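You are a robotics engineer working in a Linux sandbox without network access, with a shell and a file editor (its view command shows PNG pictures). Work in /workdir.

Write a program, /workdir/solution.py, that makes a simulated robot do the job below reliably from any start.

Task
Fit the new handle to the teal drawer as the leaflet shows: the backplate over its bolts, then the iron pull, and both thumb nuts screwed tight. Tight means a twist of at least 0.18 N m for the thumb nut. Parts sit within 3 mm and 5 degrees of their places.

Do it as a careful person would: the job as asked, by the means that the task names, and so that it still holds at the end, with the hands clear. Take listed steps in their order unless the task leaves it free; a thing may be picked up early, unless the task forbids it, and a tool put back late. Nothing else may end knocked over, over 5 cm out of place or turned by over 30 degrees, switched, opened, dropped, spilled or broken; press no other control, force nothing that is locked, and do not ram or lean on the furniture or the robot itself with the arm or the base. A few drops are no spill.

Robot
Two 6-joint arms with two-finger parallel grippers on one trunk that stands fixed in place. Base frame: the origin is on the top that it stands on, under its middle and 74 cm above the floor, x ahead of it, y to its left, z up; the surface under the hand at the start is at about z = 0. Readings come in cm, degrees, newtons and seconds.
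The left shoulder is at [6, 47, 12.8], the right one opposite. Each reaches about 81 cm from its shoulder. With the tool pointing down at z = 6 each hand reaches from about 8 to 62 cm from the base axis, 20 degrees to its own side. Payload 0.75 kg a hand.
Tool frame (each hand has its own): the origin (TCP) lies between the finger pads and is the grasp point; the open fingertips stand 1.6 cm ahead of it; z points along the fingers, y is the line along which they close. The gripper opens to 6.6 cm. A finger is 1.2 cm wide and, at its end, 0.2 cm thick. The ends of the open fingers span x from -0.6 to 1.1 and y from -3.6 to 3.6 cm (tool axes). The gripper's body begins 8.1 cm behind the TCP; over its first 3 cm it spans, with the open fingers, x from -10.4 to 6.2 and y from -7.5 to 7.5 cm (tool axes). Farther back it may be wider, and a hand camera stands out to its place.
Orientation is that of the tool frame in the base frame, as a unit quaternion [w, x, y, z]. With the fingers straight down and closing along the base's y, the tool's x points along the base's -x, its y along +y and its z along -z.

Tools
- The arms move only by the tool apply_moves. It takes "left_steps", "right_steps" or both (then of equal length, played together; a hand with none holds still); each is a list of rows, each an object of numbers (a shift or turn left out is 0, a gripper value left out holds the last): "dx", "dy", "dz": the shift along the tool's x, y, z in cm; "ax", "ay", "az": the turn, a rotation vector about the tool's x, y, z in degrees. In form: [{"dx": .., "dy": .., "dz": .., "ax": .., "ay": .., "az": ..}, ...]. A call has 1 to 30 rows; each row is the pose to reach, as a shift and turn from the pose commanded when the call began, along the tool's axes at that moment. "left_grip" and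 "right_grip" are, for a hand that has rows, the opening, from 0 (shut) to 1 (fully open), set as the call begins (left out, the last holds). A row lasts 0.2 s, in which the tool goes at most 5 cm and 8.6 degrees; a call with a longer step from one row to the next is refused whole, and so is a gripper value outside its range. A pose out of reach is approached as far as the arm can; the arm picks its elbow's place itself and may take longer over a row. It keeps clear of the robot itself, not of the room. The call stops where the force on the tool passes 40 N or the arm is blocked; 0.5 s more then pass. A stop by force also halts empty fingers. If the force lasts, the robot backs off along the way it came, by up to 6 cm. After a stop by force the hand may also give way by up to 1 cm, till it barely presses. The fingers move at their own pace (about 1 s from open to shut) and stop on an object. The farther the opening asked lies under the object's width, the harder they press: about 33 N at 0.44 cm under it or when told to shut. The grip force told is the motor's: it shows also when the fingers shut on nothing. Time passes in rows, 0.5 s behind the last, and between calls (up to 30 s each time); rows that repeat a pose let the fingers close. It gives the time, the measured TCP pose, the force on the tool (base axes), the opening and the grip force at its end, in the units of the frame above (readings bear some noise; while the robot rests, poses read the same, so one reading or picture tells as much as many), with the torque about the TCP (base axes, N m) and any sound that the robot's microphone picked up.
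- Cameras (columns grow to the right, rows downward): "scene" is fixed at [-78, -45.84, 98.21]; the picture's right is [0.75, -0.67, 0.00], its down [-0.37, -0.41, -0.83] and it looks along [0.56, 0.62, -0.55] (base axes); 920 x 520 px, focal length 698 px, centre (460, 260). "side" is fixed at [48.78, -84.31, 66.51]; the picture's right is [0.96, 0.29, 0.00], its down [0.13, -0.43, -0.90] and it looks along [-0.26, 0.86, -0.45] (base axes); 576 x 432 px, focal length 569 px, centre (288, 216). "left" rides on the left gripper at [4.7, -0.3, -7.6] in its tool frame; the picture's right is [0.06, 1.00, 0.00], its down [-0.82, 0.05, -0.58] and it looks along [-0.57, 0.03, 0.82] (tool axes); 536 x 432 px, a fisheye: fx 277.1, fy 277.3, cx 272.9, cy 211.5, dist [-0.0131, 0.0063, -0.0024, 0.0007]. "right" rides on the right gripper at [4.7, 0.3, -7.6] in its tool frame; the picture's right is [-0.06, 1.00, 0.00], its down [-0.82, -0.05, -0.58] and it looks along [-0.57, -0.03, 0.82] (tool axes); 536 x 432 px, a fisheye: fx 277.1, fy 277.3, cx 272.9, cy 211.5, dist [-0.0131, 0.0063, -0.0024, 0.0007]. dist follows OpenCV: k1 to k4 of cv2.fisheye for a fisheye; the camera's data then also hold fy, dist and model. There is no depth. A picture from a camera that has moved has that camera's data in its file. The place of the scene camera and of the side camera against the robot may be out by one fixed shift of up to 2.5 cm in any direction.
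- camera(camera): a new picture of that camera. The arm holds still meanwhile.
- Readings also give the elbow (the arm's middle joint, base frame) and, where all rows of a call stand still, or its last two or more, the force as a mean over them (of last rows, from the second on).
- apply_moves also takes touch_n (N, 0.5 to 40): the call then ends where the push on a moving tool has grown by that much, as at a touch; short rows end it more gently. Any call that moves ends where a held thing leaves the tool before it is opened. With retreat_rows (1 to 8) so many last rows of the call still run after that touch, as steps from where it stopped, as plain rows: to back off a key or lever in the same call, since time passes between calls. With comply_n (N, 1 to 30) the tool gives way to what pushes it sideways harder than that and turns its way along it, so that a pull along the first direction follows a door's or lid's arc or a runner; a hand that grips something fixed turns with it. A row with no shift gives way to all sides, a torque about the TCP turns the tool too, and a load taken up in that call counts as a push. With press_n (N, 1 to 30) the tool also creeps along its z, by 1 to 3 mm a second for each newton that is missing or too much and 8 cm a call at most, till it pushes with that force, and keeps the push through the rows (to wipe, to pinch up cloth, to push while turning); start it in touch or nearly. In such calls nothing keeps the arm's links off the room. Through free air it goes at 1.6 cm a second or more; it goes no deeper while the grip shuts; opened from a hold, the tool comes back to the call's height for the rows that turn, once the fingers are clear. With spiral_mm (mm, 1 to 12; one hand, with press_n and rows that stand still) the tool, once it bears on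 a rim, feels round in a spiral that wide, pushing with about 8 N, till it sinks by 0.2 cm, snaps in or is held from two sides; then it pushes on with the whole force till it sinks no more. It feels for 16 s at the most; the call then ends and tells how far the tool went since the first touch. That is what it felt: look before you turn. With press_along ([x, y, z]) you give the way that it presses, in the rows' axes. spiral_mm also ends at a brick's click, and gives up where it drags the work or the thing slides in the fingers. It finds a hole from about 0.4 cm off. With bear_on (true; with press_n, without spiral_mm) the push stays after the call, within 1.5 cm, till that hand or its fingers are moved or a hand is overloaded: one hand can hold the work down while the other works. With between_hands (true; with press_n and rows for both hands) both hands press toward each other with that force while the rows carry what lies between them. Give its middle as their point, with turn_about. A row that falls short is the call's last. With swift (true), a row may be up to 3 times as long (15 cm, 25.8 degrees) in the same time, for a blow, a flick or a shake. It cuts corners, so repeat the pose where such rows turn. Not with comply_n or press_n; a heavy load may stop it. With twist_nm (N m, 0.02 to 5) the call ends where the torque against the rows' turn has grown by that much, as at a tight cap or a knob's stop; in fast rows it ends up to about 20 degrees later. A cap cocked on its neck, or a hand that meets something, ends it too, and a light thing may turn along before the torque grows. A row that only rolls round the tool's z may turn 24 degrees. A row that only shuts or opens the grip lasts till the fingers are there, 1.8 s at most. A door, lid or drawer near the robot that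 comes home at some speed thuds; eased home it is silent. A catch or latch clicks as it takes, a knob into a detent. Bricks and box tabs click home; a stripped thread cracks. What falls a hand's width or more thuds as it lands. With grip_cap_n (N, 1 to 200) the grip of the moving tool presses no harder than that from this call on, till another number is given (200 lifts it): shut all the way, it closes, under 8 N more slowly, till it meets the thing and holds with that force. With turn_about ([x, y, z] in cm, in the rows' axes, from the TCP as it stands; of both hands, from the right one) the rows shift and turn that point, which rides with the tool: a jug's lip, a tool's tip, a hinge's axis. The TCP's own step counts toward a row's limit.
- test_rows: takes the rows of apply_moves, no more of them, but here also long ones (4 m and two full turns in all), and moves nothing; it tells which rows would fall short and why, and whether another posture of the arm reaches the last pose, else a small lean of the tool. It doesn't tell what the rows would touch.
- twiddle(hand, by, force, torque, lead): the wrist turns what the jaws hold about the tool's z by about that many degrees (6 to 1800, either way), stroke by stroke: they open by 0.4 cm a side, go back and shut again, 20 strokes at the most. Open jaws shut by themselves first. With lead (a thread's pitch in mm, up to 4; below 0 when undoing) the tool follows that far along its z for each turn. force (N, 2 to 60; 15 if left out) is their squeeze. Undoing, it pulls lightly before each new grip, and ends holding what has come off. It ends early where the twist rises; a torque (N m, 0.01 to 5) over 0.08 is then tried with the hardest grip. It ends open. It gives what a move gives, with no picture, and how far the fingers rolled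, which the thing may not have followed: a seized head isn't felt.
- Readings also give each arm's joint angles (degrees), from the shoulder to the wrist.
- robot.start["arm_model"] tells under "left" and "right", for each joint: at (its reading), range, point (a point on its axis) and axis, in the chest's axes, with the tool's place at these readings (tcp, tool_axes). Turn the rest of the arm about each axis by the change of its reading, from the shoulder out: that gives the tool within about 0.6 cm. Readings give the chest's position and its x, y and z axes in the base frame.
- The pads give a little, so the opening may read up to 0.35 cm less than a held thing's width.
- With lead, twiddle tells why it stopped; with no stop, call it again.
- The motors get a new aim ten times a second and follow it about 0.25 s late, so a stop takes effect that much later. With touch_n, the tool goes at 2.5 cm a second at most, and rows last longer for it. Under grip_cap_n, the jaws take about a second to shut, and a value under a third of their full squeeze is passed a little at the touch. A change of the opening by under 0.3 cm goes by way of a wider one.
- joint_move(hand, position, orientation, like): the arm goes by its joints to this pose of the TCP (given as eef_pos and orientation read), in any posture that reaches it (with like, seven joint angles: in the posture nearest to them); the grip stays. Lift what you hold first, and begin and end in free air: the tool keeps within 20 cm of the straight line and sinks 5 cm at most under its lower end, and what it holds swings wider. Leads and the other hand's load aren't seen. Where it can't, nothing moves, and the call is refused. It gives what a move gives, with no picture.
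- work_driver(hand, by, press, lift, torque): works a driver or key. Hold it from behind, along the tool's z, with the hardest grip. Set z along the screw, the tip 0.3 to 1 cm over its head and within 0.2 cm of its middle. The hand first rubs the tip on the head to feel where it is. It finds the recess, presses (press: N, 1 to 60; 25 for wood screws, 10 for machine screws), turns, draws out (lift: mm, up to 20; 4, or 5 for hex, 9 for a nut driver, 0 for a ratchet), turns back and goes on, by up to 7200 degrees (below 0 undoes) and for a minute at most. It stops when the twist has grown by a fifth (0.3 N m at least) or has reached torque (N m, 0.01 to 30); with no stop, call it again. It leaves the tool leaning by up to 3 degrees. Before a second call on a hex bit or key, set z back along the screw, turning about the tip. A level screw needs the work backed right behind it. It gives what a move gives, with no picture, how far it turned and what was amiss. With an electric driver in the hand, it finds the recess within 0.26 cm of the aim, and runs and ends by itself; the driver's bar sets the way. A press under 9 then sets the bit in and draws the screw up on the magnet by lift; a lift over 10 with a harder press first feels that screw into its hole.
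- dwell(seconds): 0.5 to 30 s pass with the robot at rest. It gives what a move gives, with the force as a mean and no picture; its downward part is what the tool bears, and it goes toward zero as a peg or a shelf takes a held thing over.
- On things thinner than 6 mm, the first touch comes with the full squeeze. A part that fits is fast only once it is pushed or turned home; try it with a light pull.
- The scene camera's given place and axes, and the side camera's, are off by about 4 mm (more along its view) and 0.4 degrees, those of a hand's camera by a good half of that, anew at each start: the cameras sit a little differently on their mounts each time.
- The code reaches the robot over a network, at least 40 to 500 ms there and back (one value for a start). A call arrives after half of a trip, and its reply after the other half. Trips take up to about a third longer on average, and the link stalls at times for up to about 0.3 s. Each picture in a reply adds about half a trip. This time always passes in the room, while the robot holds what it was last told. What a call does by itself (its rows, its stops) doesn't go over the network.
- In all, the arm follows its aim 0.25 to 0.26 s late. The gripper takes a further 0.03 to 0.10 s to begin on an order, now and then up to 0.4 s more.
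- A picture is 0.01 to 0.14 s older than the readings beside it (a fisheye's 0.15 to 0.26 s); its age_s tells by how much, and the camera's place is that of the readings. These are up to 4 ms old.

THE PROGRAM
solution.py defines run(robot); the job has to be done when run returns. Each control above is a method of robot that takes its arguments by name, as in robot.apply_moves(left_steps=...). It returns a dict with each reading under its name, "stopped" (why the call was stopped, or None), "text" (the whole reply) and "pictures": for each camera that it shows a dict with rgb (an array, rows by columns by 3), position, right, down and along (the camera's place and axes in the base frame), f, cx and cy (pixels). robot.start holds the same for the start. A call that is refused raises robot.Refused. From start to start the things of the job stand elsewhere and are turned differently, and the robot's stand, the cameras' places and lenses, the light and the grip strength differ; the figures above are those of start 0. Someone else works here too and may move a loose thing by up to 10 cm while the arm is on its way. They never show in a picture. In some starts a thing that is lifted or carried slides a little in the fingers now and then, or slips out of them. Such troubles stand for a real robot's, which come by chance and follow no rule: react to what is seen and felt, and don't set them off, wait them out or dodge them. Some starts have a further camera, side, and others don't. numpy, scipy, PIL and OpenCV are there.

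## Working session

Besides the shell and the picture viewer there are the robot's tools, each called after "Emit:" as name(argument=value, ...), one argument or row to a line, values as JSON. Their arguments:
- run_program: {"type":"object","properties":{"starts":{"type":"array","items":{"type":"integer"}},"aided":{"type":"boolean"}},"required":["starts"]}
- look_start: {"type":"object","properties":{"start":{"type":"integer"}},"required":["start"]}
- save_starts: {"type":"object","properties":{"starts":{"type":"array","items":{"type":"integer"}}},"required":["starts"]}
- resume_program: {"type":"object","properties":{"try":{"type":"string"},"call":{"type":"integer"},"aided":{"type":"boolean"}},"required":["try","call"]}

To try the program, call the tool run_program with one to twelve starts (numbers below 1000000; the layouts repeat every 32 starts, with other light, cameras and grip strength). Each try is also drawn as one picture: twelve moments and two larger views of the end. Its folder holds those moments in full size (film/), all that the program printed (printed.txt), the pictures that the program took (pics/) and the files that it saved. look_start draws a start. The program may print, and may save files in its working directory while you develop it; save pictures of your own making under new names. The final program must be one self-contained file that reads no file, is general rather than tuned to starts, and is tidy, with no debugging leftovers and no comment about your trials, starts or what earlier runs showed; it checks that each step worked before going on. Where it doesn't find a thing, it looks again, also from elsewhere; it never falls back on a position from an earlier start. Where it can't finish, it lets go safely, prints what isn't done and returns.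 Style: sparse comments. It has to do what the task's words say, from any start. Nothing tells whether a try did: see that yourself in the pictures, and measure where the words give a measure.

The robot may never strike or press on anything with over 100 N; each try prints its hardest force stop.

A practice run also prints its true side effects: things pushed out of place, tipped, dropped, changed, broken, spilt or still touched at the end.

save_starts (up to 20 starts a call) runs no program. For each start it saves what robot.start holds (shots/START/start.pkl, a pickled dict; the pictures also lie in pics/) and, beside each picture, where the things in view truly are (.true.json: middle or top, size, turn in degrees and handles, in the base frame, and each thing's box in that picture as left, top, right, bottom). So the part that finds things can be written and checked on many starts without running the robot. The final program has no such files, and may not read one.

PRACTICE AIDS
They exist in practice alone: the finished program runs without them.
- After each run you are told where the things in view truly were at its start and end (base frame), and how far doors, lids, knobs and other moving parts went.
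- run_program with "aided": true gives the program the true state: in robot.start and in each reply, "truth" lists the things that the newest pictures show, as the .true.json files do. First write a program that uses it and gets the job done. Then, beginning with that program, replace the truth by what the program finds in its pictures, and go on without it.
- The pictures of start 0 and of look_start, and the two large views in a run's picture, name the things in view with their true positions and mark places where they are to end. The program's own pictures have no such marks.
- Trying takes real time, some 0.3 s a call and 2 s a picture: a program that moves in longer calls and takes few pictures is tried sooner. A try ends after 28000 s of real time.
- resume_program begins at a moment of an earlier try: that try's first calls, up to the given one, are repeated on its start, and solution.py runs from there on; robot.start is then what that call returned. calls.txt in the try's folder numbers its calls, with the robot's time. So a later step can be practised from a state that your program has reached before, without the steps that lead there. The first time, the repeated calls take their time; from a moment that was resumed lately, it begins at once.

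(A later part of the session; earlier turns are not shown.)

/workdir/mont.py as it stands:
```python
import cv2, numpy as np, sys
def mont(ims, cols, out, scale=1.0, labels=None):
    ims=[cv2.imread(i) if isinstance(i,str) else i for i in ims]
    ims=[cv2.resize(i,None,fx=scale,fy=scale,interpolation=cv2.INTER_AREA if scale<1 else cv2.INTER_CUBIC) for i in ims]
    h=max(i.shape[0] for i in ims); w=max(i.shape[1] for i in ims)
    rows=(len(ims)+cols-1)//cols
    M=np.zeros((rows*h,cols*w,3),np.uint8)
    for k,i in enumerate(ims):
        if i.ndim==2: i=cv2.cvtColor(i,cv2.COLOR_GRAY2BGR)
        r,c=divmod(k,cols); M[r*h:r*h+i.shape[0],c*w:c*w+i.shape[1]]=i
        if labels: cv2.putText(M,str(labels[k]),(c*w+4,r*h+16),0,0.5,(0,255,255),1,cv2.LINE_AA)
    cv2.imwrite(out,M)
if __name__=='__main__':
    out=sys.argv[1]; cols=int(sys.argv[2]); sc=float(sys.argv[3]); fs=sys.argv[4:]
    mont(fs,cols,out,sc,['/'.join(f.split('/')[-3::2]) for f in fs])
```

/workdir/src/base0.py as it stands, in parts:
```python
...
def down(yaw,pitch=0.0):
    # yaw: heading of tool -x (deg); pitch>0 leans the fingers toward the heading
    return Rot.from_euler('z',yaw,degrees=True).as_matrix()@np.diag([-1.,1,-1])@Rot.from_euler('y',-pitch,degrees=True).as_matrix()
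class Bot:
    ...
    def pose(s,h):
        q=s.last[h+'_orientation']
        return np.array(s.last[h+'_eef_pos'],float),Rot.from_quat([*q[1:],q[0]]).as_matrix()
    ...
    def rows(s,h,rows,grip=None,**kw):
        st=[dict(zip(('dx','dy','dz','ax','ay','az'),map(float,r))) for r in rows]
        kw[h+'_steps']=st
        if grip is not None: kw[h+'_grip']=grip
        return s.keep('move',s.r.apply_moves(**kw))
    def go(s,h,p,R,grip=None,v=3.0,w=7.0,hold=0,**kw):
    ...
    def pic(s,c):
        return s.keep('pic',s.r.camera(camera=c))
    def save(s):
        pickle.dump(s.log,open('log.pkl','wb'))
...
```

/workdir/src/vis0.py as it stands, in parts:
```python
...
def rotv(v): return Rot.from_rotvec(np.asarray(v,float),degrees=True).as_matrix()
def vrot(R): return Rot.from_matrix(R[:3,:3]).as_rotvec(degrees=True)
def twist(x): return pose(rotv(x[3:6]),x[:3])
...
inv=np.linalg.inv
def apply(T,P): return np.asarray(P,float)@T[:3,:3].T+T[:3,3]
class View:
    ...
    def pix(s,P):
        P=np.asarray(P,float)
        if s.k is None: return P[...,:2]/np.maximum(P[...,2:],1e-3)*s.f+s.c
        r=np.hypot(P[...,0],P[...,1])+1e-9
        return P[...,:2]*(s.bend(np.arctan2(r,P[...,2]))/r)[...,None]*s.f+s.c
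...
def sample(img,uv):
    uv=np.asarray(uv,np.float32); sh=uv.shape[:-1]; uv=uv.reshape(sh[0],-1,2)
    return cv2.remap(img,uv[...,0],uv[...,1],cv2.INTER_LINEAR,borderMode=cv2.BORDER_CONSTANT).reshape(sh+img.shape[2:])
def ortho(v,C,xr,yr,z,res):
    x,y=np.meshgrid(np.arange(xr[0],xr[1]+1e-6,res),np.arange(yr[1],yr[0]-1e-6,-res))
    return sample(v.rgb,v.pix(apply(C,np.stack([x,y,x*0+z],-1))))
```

View /workdir/v/a.png

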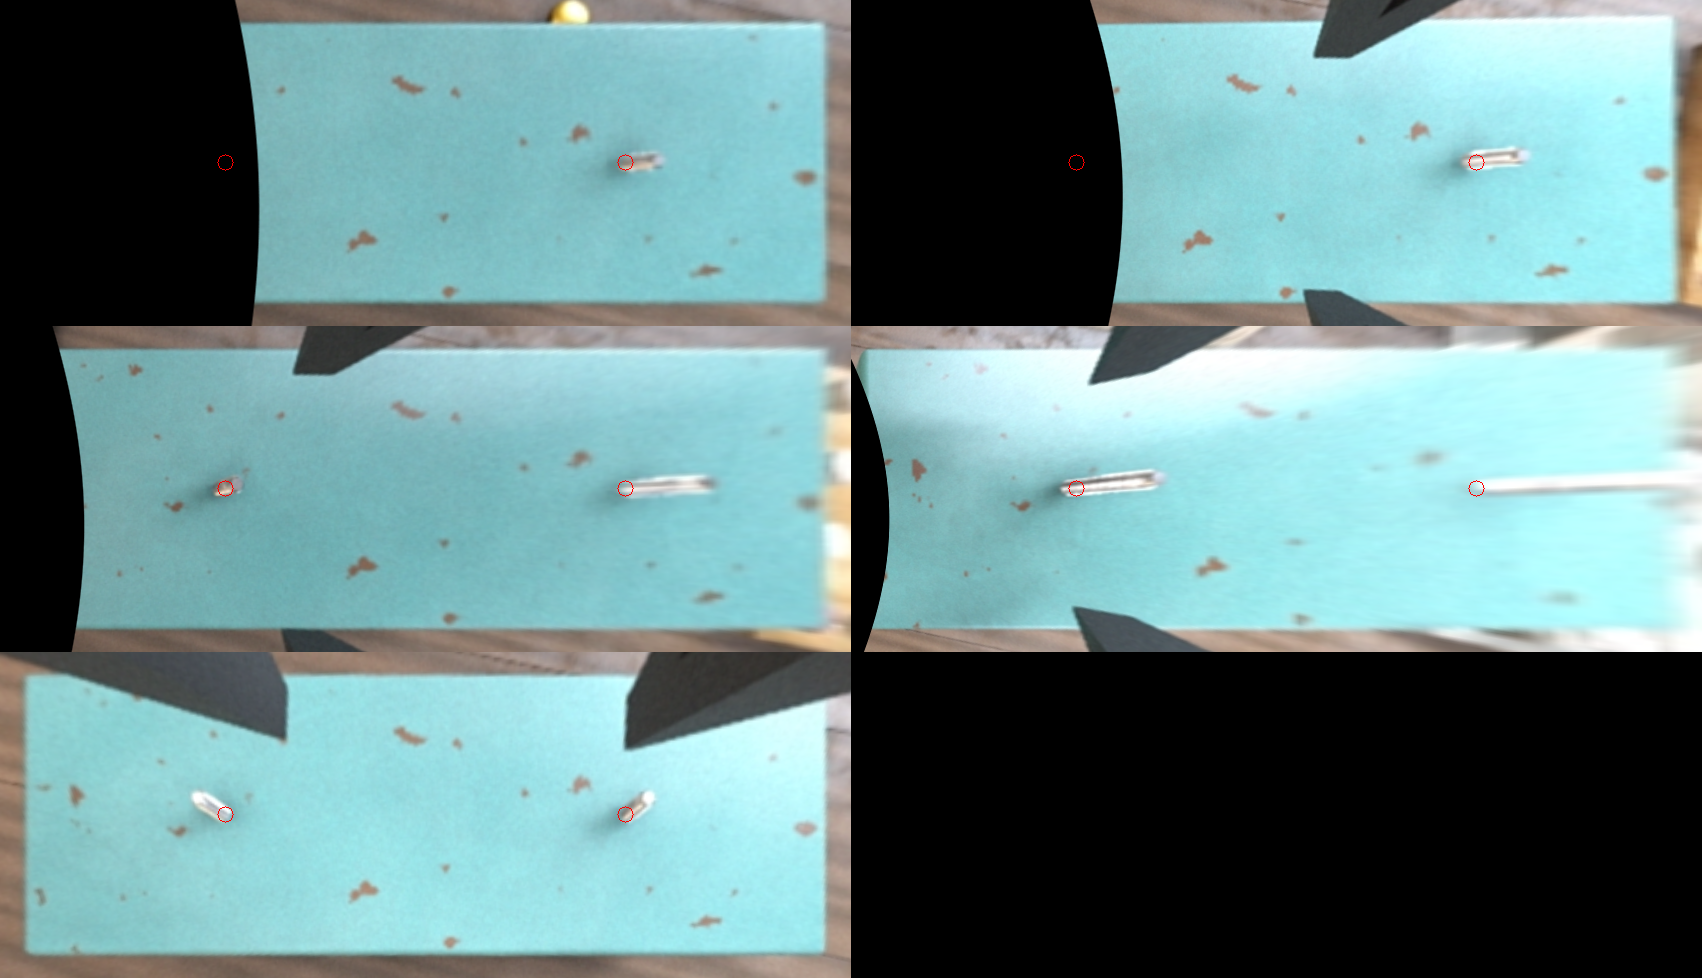

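```bash
cd /workdir; cat src/base0.py - > solution.py <<'E'
def run(robot):
    b=Bot(robot)
    def step(h,d,a=(0,0,0),pic=True,**kw):
        p0,R0=b.pose(h); r=b.rows(h,[[*d,*a]],**kw); p1,R1=b.pose(h)
        print(b.n,'step',d,a,'->',R0.T@(p1-p0),Rot.from_matrix(R0.T@R1).as_rotvec(degrees=True),r[h+'_joint angles'],r[h+'_wrist_force'])
        if pic: b.pic(h)
    try:
        h='left'
        b.go(h,[33.5,27,12],down(90)); b.pic(h)
        b.go(h,[33.5,27,7],down(90,-15)); b.pic(h)
        b.go(h,[41.5,28,5],down(90,-20)); b.pic(h)
        b.go(h,[41.5,28,12],down(45,0))
        b.go(h,[43.9,39.8,8],down(25,-25)); b.pic(h)
        b.go(h,[37.9,36.8,7],down(25,30)); b.pic(h)
        b.go(h,[35.9,35.8,6],down(25,45)); b.pic(h)
        b.go(h,[35,30,30],down(-20))
        b.go(h,[26.2,3.7,28],down(-78))
        b.go(h,[25.8,7,20],down(-78)); b.pic(h)
        for g in (0.75,0.6,0.4,0.2,0.0,1.0):
            b.rows(h,[[0]*6]*3,g); b.pic(h)
        b.go('right',[30,-16,28],down(102,55)); b.pic('right')
        b.go(h,[25.8,7,20],down(12)); b.pic('right')
        b.go(h,[25.8,7,20],down(-78)); b.pic(h)
        for ax in range(3):
            for sg in (1,-1):
                for k in range(6):
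                    d=[0,0,0]; d[ax]=0.15*sg; step(h,d)
        for ax in (2,0):
          for sg in (1,-1):
            for k in range(4):
                a=[0,0,0]; a[ax]=0.5*sg; step(h,[0,0,0],a)
    finally:
        b.save()
E
```

```text
(no output)
```

Emit:
run_program(
  starts=[5],
  aided=true,
)

```text
start 5: the program ran to its end; ended at 96 s after 139 calls; force stops 0; side effects: none; picture: runs/005_start5/film.png
truly, at the start (base frame, cm): painted drawer middle [26.2, 3.7, 8.5], turned -78.0 degrees; enamel backplate middle [33.5, 25.5, 1.6], turned 0.0 degrees; iron pull middle [41.9, 38.8, 2.0], turned -65.0 degrees; thumb nut middle [26.7, -17.7, 0.8], turned 117.0 degrees; thumb nut middle [38.8, -6.5, 0.8], turned -86.0 degrees; wooden rest middle [33.5, 25.5, 0.7], turned -90.0 degrees; covered button middle [31.7, -42.3, 2.1], turned 90.0 degrees; covered button middle [26.1, -42.3, 2.1], turned 90.0 degrees; covered button middle [37.3, -42.3, 2.1], turned 90.0 degrees; covered button middle [31.7, -36.7, 2.1], turned 90.0 degrees; covered button middle [26.1, -36.7, 2.1], turned 90.0 degrees; covered button middle [37.3, -36.7, 2.1], turned 90.0 degrees; button block middle [34.5, -39.5, 1.1], turned -90.0 degrees; covered button middle [42.9, -36.7, 2.1], turned 90.0 degrees; padded ottoman lid middle [34.5, -70.0, 2.5], turned -90.0 degrees; leaflet middle [59.4, -1.7, 13.3], turned -88.0 degrees
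truly, at the end (base frame, cm): painted drawer middle [26.2, 3.7, 8.5], turned -78.0 degrees; enamel backplate middle [33.5, 25.5, 1.6], turned 0.0 degrees; iron pull middle [41.9, 38.8, 2.0], turned -65.0 degrees; thumb nut middle [26.7, -17.7, 0.8], turned 117.0 degrees; thumb nut middle [38.8, -6.5, 0.8], turned -86.0 degrees; wooden rest middle [33.5, 25.5, 0.7], turned -90.0 degrees; covered button middle [31.7, -36.7, 2.1], turned 90.0 degrees; covered button middle [26.1, -36.7, 2.1], turned 90.0 degrees; covered button middle [37.3, -36.7, 2.1], turned 90.0 degrees; covered button middle [42.9, -36.7, 2.1], turned 90.0 degrees; button block middle [34.5, -39.5, 1.1], turned -90.0 degrees; leaflet middle [59.4, -1.7, 13.3], turned -88.0 degrees; covered button middle [31.7, -42.3, 2.1], turned 90.0 degrees; covered button middle [26.1, -42.3, 2.1], turned 90.0 degrees; covered button middle [37.3, -42.3, 2.1], turned 90.0 degrees
0, 0) -> [ 0.   -0.02 -0.13] [ 0.14  0.18 -0.  ] [63.4, 16.6, 0.0, 73.1, 0.0, 90.2, -14.3] [-2.9, 5.7, -4.3]
104 step [0, 0, -0.15] (0, 0, 0) -> [ 0.02 -0.01 -0.11] [0. 0. 0.] [63.4, 16.6, 0.0, 72.9, 0.0, 90.4, -14.3] [-3.1, 6.4, -5.1]
106 step [0, 0, -0.15] (0, 0, 0) -> [ 0.05  0.01 -0.12] [0. 0. 0.] [63.4, 16.6, 0.0, 72.6, 0.0, 90.7, -14.3] [-3.3, 6.2, -5.6]
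108 step [0, 0, 0] [0, 0, 0.5] -> [-0.   -0.   -0.04] [ 0.   -0.    0.16] [63.4, 16.6, 0.0, 72.6, 0.0, 90.7, -14.4] [-0.3, 0.7, -0.4]
110 step [0, 0, 0] [0, 0, 0.5] -> [-0.02 -0.02 -0.01] [-0.09  0.07  0.57] [63.4, 16.6, 0.0, 72.6, 0.0, 90.7, -15.1] [0.4, -0.2, 0.0]
112 step [0, 0, 0] [0, 0, 0.5] -> [-0.01 -0.   -0.01] [-0.07 -0.09 -0.  ] [63.4, 16.6, 0.0, 72.5, 0.0, 90.7, -15.1] [0.1, 0.2, -0.9]
114 step [0, 0, 0] [0, 0, 0.5] -> [-0.01 -0.   -0.01] [ 0.   -0.    0.73] [63.4, 16.6, 0.0, 72.5, 0.0, 90.7, -15.7] [0.4, -0.5, -0.6]
116 step [0, 0, 0] [0, 0, -0.5] -> [-0.    0.   -0.02] [0. 0. 0.] [63.4, 16.6, 0.0, 72.5, 0.0, 90.7, -15.7] [1.3, 0.8, -0.9]
118 step [0, 0, 0] [0, 0, -0.5] -> [-0.01  0.01 -0.01] [ 0.01 -0.16 -0.57] [63.4, 16.6, 0.0, 72.5, 0.0, 90.7, -15.2] [0.3, 0.7, -0.2]
120 step [0, 0, 0] [0, 0, -0.5] -> [-0.01 -0.   -0.03] [ 0.16  0.02 -0.25] [63.4, 16.6, 0.0, 72.5, 0.1, 90.7, -14.9] [-1.7, 1.9, -2.5]
122 step [0, 0, 0] [0, 0, -0.5] -> [-0.06 -0.   -0.03] [-0.15 -0.18 -0.39] [63.4, 16.6, 0.0, 72.5, 0.1, 90.5, -14.5] [1.7, -4.2, 2.7]
124 step [0, 0, 0] [0.5, 0, 0] -> [ 0.09 -0.02  0.02] [ 0.13  0.34 -0.09] [63.4, 16.6, 0.0, 72.4, 0.1, 90.8, -14.4] [-1.4, 3.5, -1.5]
126 step [0, 0, 0] [0.5, 0, 0] -> [-0.06 -0.1  -0.1 ] [ 0.59 -0.18 -0.  ] [63.3, 16.6, 0.0, 72.2, 0.7, 91.0, -14.6] [-4.4, 7.2, -3.7]
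128 step [0, 0, 0] [0.5, 0, 0] -> [-0.02 -0.02 -0.02] [ 0.61 -0.34 -0.16] [63.0, 16.6, 0.0, 72.2, 1.3, 91.0, -14.7] [-2.4, 3.7, -1.6]
130 step [0, 0, 0] [0.5, 0, 0] -> [ 0.09 -0.04 -0.13] [ 0.38  0.29 -0.01] [62.9, 16.6, 0.0, 71.9, 1.6, 91.5, -14.8] [-5.1, 8.7, -5.1]
132 step [0, 0, 0] [-0.5, 0, 0] -> [-0.01  0.09 -0.  ] [-0.16 -0.02  0.  ] [62.9, 16.6, 0.0, 71.9, 1.4, 91.5, -14.8] [-1.6, 2.3, -0.7]
134 step [0, 0, 0] [-0.5, 0, 0] -> [ 0.02  0.04 -0.02] [-0.18  0.14 -0.  ] [62.9, 16.6, 0.0, 71.9, 1.2, 91.5, -14.8] [-2.1, 4.3, -2.0]
136 step [0, 0, 0] [-0.5, 0, 0] -> [-0.05  0.12  0.01] [-0.88 -0.18  0.  ] [63.1, 16.6, 0.0, 71.9, 0.5, 91.2, -14.6] [0.5, -0.9, 1.0]
138 step [0, 0, 0] [-0.5, 0, 0] -> [ 0.    0.03 -0.  ] [-0.16 -0.02  0.  ] [63.2, 16.6, 0.0, 71.9, 0.2, 91.2, -14.4] [-0.7, 1.6, -0.2]
```

```bash
cd /workdir; R=$(ls -d runs/* | tail -1); grep step $R/printed.txt | head -30;  python3 mont.py v/a.png 5 0.72 $(ls $R/pics/*.png | grep -v 000_ | head -15)
```

```text
36 step [0.15, 0, 0] (0, 0, 0) -> [-0.02  0.09 -0.02] [-0.14 -0.18 -0.  ] [63.5, 17.2, 0.0, 72.3, 0.1, 90.8, -14.2] [4.5, -11.1, 3.4]
38 step [0.15, 0, 0] (0, 0, 0) -> [ 0.05 -0.05  0.02] [0. 0. 0.] [63.5, 17.0, 0.0, 72.6, 0.1, 90.7, -14.2] [6.7, -12.4, 3.5]
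40 step [0.15, 0, 0] (0, 0, 0) -> [ 0.17  0.04 -0.06] [ 0.09 -0.07  0.  ] [63.4, 16.7, 0.0, 73.0, 0.1, 90.6, -14.3] [5.2, -12.2, 4.0]
42 step [0.15, 0, 0] (0, 0, 0) -> [ 0.17  0.01 -0.04] [0. 0. 0.] [63.4, 16.3, 0.0, 73.4, 0.1, 90.5, -14.4] [5.8, -11.9, 4.1]
44 step [0.15, 0, 0] (0, 0, 0) -> [ 0.14 -0.01 -0.02] [0. 0. 0.] [63.3, 16.0, 0.0, 73.9, 0.1, 90.4, -14.4] [6.1, -12.5, 3.6]
46 step [0.15, 0, 0] (0, 0, 0) -> [0.19 0.   0.04] [0. 0. 0.] [63.2, 15.7, 0.0, 74.4, 0.1, 90.1, -14.5] [5.3, -11.7, 4.1]
48 step [-0.15, 0, 0] (0, 0, 0) -> [ 0.01  0.   -0.01] [0. 0. 0.] [63.2, 15.6, 0.0, 74.4, 0.1, 90.1, -14.5] [-0.3, -3.3, -2.3]
50 step [-0.15, 0, 0] (0, 0, 0) -> [-0.06  0.02 -0.04] [-0.07 -0.09  0.  ] [63.2, 15.6, 0.0, 74.4, 0.1, 90.1, -14.4] [-2.3, 5.3, -4.8]
52 step [-0.15, 0, 0] (0, 0, 0) -> [-0.08  0.02 -0.27] [-0.05 -0.25  0.  ] [63.2, 15.6, 0.0, 73.9, 0.1, 90.4, -14.4] [-2.7, 6.4, -5.9]
54 step [-0.15, 0, 0] (0, 0, 0) -> [-0.1   0.02 -0.19] [-0.05 -0.25  0.  ] [63.3, 15.6, 0.0, 73.5, 0.1, 90.4, -14.4] [-3.5, 8.9, -4.1]
56 step [-0.15, 0, 0] (0, 0, 0) -> [-0.13  0.01 -0.15] [-0.14 -0.18  0.  ] [63.3, 15.8, 0.0, 73.0, 0.1, 90.6, -14.4] [-5.0, 10.0, -4.8]
58 step [-0.15, 0, 0] (0, 0, 0) -> [-0.17  0.04 -0.04] [ 0.09 -0.07 -0.  ] [63.3, 16.1, 0.0, 72.5, 0.1, 90.8, -14.4] [-4.5, 10.1, -3.9]
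60 step [0, 0.15, 0] (0, 0, 0) -> [-0.    0.01 -0.01] [0. 0. 0.] [63.3, 16.1, 0.0, 72.4, 0.1, 90.8, -14.4] [-3.5, 9.3, -4.1]
62 step [0, 0.15, 0] (0, 0, 0) -> [-0.06  0.03 -0.02] [0. 0. 0.] [63.3, 16.3, 0.0, 72.2, 0.0, 90.9, -14.4] [-5.1, 9.6, -5.3]
64 step [0, 0.15, 0] (0, 0, 0) -> [0.02 0.12 0.  ] [-0.09  0.07  0.  ] [63.1, 16.4, 0.0, 72.0, 0.0, 91.0, -14.6] [-5.5, 9.7, -4.5]
66 step [0, 0.15, 0] (0, 0, 0) -> [-0.03  0.15 -0.03] [0. 0. 0.] [62.9, 16.4, 0.0, 71.9, 0.0, 91.1, -14.7] [-5.4, 9.5, -4.9]
68 step [0, 0.15, 0] (0, 0, 0) -> [0.02 0.14 0.07] [0. 0. 0.] [62.8, 16.5, 0.0, 71.8, 0.0, 91.1, -14.9] [-4.3, 9.5, -3.4]
70 step [0, 0.15, 0] (0, 0, 0) -> [-0.02  0.12  0.  ] [ 0.09 -0.07 -0.  ] [62.6, 16.6, 0.0, 71.7, 0.0, 91.1, -15.1] [-5.5, 9.7, -4.2]
72 step [0, -0.15, 0] (0, 0, 0) -> [-0.02  0.01  0.  ] [0. 0. 0.] [62.6, 16.6, 0.0, 71.7, 0.0, 91.1, -15.1] [-6.7, 11.4, -4.7]
74 step [0, -0.15, 0] (0, 0, 0) -> [-0.    0.01 -0.01] [0. 0. 0.] [62.6, 16.6, 0.0, 71.7, 0.0, 91.1, -15.1] [-3.6, 5.7, -2.0]
76 step [0, -0.15, 0] (0, 0, 0) -> [-0.02 -0.05  0.  ] [0. 0. 0.] [62.7, 16.6, 0.0, 71.6, 0.0, 91.1, -15.0] [-1.0, 2.9, -2.0]
78 step [0, -0.15, 0] (0, 0, 0) -> [-0.05 -0.15  0.01] [0. 0. 0.] [62.9, 16.6, 0.0, 71.6, 0.0, 91.1, -14.8] [-0.5, 1.3, 0.6]
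80 step [0, -0.15, 0] (0, 0, 0) -> [-0.01 -0.15 -0.03] [0. 0. 0.] [63.1, 16.6, 0.0, 71.7, 0.0, 91.1, -14.6] [-0.1, -0.2, 0.3]
82 step [0, -0.15, 0] (0, 0, 0) -> [-0.07 -0.22  0.02] [0. 0. 0.] [63.4, 16.6, 0.0, 71.7, 0.0, 91.1, -14.3] [0.9, -2.6, 1.9]
84 step [0, 0, 0.15] (0, 0, 0) -> [ 0.04 -0.01  0.11] [0. 0. 0.] [63.4, 16.6, 0.0, 71.9, 0.0, 90.9, -14.3] [1.7, -3.4, 3.1]
86 step [0, 0, 0.15] (0, 0, 0) -> [-0.06  0.02  0.07] [-0.16 -0.02  0.  ] [63.4, 16.6, 0.0, 72.0, 0.0, 90.6, -14.3] [2.4, -4.2, 4.4]
88 step [0, 0, 0.15] (0, 0, 0) -> [ 0.03 -0.01  0.32] [ 0.16  0.02 -0.  ] [63.4, 16.6, 0.0, 72.6, 0.0, 90.1, -14.3] [3.3, -5.4, 3.9]
90 step [0, 0, 0.15] (0, 0, 0) -> [ 0.   -0.    0.06] [0. 0. 0.] [63.4, 16.6, 0.0, 72.8, 0.0, 90.0, -14.3] [2.8, -5.4, 3.7]
92 step [0, 0, 0.15] (0, 0, 0) -> [-0.01 -0.01  0.14] [-0.16 -0.02  0.  ] [63.4, 16.6, 0.0, 73.0, 0.0, 89.7, -14.3] [3.9, -4.3, 3.9]
94 step [0, 0, 0.15] (0, 0, 0) -> [-0.03  0.    0.13] [0. 0. 0.] [63.4, 16.6, 0.0, 73.3, 0.0, 89.4, -14.3] [2.6, -4.7, 3.8]
```

View /workdir/v/a.png

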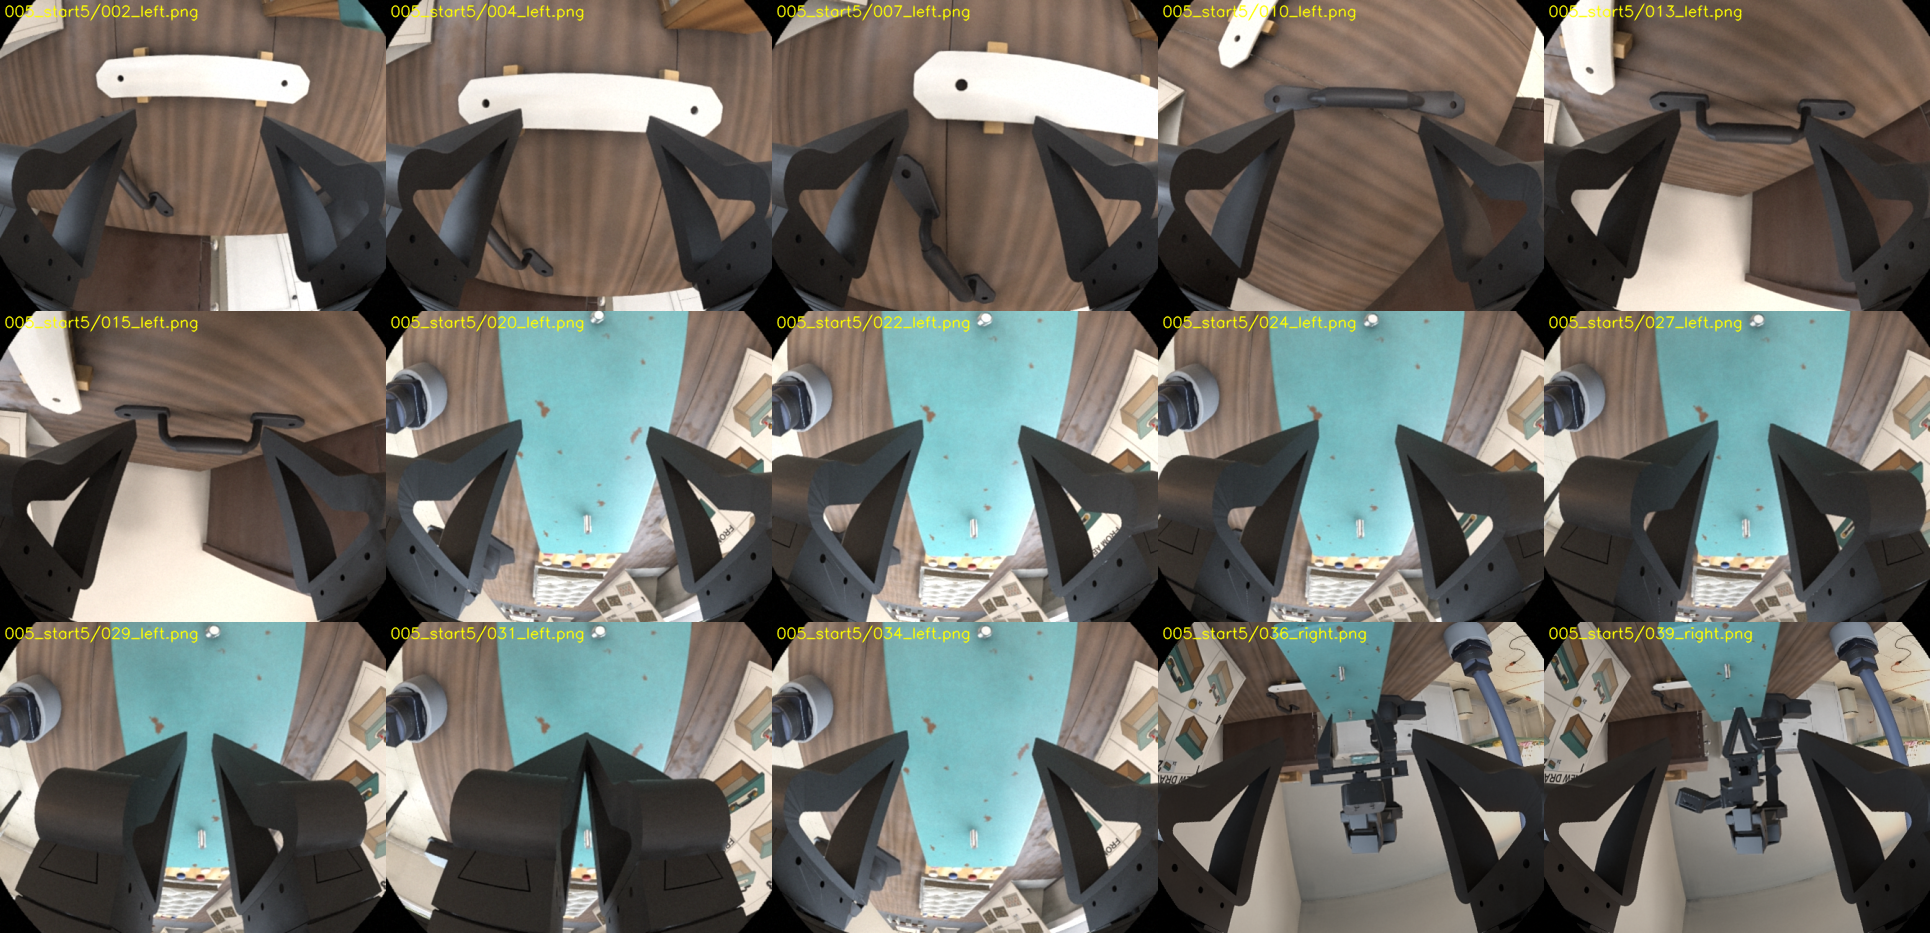

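```bash
cd /workdir; cat > t2.py <<'E'
import sys; sys.path.insert(0,'src')
from vis0 import *; import pickle
from mont import mont
np.set_printoptions(precision=3,suppress=True,linewidth=200)
L=pickle.load(open('runs/005_start5/log.pkl','rb'))
V=[View(list(r['pictures'].values())[0]) for n,k,r in L if k=='pic']
def poly(c,step=.15):
    P=[];N=[]
    for i in range(len(c)):
        a,b=np.array(c[i]),np.array(c[(i+1)%len(c)]); d=(b-a)/np.linalg.norm(b-a)
        for t in np.linspace(.12,.88,40 if np.linalg.norm(b-a)>8 else 10): P.append([*(a+t*(b-a)),0]); N.append([d[1],-d[0],0])
    return np.array(P),np.array(N)
def model(g,C):
    a,b,r,hx=g
    c=[(10.8,-b),(10.8,b),(a,2),(-a,2),(-10.8,b),(-10.8,-b),(-a,-2),(a,-2)]
    P,N=poly(c); eye=inv(C)[:3,3]
    P[((eye-P)*N).sum(1)>0,2]=-.4
    t=np.linspace(0,2*np.pi,16,endpoint=False); e=np.c_[np.cos(t),np.sin(t),0*t]
    return np.r_[P,e*r+[hx,0,0],e*r-[hx,0,0]],np.r_[N,-e,-e]
D=pose(None,[33.5,25.5,1.8]); ims=[]
for v in V[:3]:
    f=(v.rgb.astype(np.float32).min(2))
    E=pose(None,v.T[:3,3]+[-.6,-.3,-.3])@pose(rotv([-1,-2.5,-2.1]))@pose(None,-v.T[:3,3])
    C0=inv(E@v.T)@D; x=np.r_[np.zeros(6),9.2,.7,.33,8]
    for rng in (20,15,10,5,3,2,2,2):
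        C=twist(x)@C0; P,N=model(x[6:],C); Tg=np.cross([0,0,1],N); uv=v.pix(apply(C,P)); t=v.pix(apply(C,P+.01*Tg))-uv; t/=np.linalg.norm(t,axis=1)[:,None]; n=np.c_[t[:,1],-t[:,0]]
        n*=np.sign(((v.pix(apply(C,P+.01*N))-uv)*n).sum(1))[:,None]
        s=np.arange(-rng-2,rng+2.01,.1); pr=sample(f,uv[:,None]+s[None,:,None]*n[:,None])
        g=-ndi.gaussian_filter1d(pr,7,axis=1,order=1)*10; k=g.argmax(1); q=uv+s[k][:,None]*n
        ok=(g.max(1)>15)&(q>4).all(1)&(q<[531,427]).all(1)
        x0=x.copy()
        r=least_squares(lambda x:np.r_[((v.pix(apply(twist(x)@C0,model(x[6:],C)[0][ok]))-q[ok])*n[ok]).sum(1),x[:3]/2,x[3:6]/10,(x[6:]-x0[6:])*(100 if rng>4 else .1)],x,loss='cauchy',f_scale=rng/6); x=r.x
    C=twist(x)@C0; Tt=D@inv(C)
    print('cam true-read',Tt[:3,3]-v.T[:3,3],vrot(Tt@inv(v.T)),np.median(abs(r.fun)),x[6:])
    ims.append(ortho(v,C,(-12,12),(-3,3),0,.025)[...,::-1])
D=pose(rotv([0,0,-65]),[41.9,38.8,0])
def grid(im,x0,y1,res):
    im=cv2.convertScaleAbs(im[...,::-1],alpha=1.9)
    for x in range(-11,12):
        for y in range(-3,6): cv2.circle(im,(int(round((x-x0)/res)),int(round((y1-y)/res))),1,(0,255,255) if x and y else (0,0,255),-1)
    return im
for i,v in enumerate(V[3:6]):
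    E=pose(None,v.T[:3,3]+[-.4,-.6,-.4])@pose(rotv([-.5,-2.6,-2.1]))@pose(None,-v.T[:3,3])
    C=inv(E@v.T)@D; print(inv(C)[:3,3])
    if i==0: ims.append(grid(ortho(v,C,(-12,12),(-3,3),.4,.025),-12,3,.025))
    else: ims.append(grid(ortho(v,C@pose(rotv([90,0,0])),(-12,12),(-1.5,4.5),0,.025),-12,4.5,.025))
mont(ims,2,'v/a.png')
E
python3 t2.py
```

```text
cam true-read [-0.569 -0.658  0.021] [-0.944 -2.299 -2.633] 0.09015656486547265 [9.4   0.706 0.319 8.004]
cam true-read [-0.373 -0.139  0.143] [-0.49  -3.44  -1.834] 0.09855082493606121 [9.391 0.692 0.331 8.012]
cam true-read [-0.656 -0.178  0.056] [ 0.783 -4.064 -0.797] 0.09408560088386697 [9.406 0.705 0.342 7.988]
[ 0.676  0.479 17.57 ]
[  0.622 -12.604  10.71 ]
[  0.885 -16.014   8.11 ]
```

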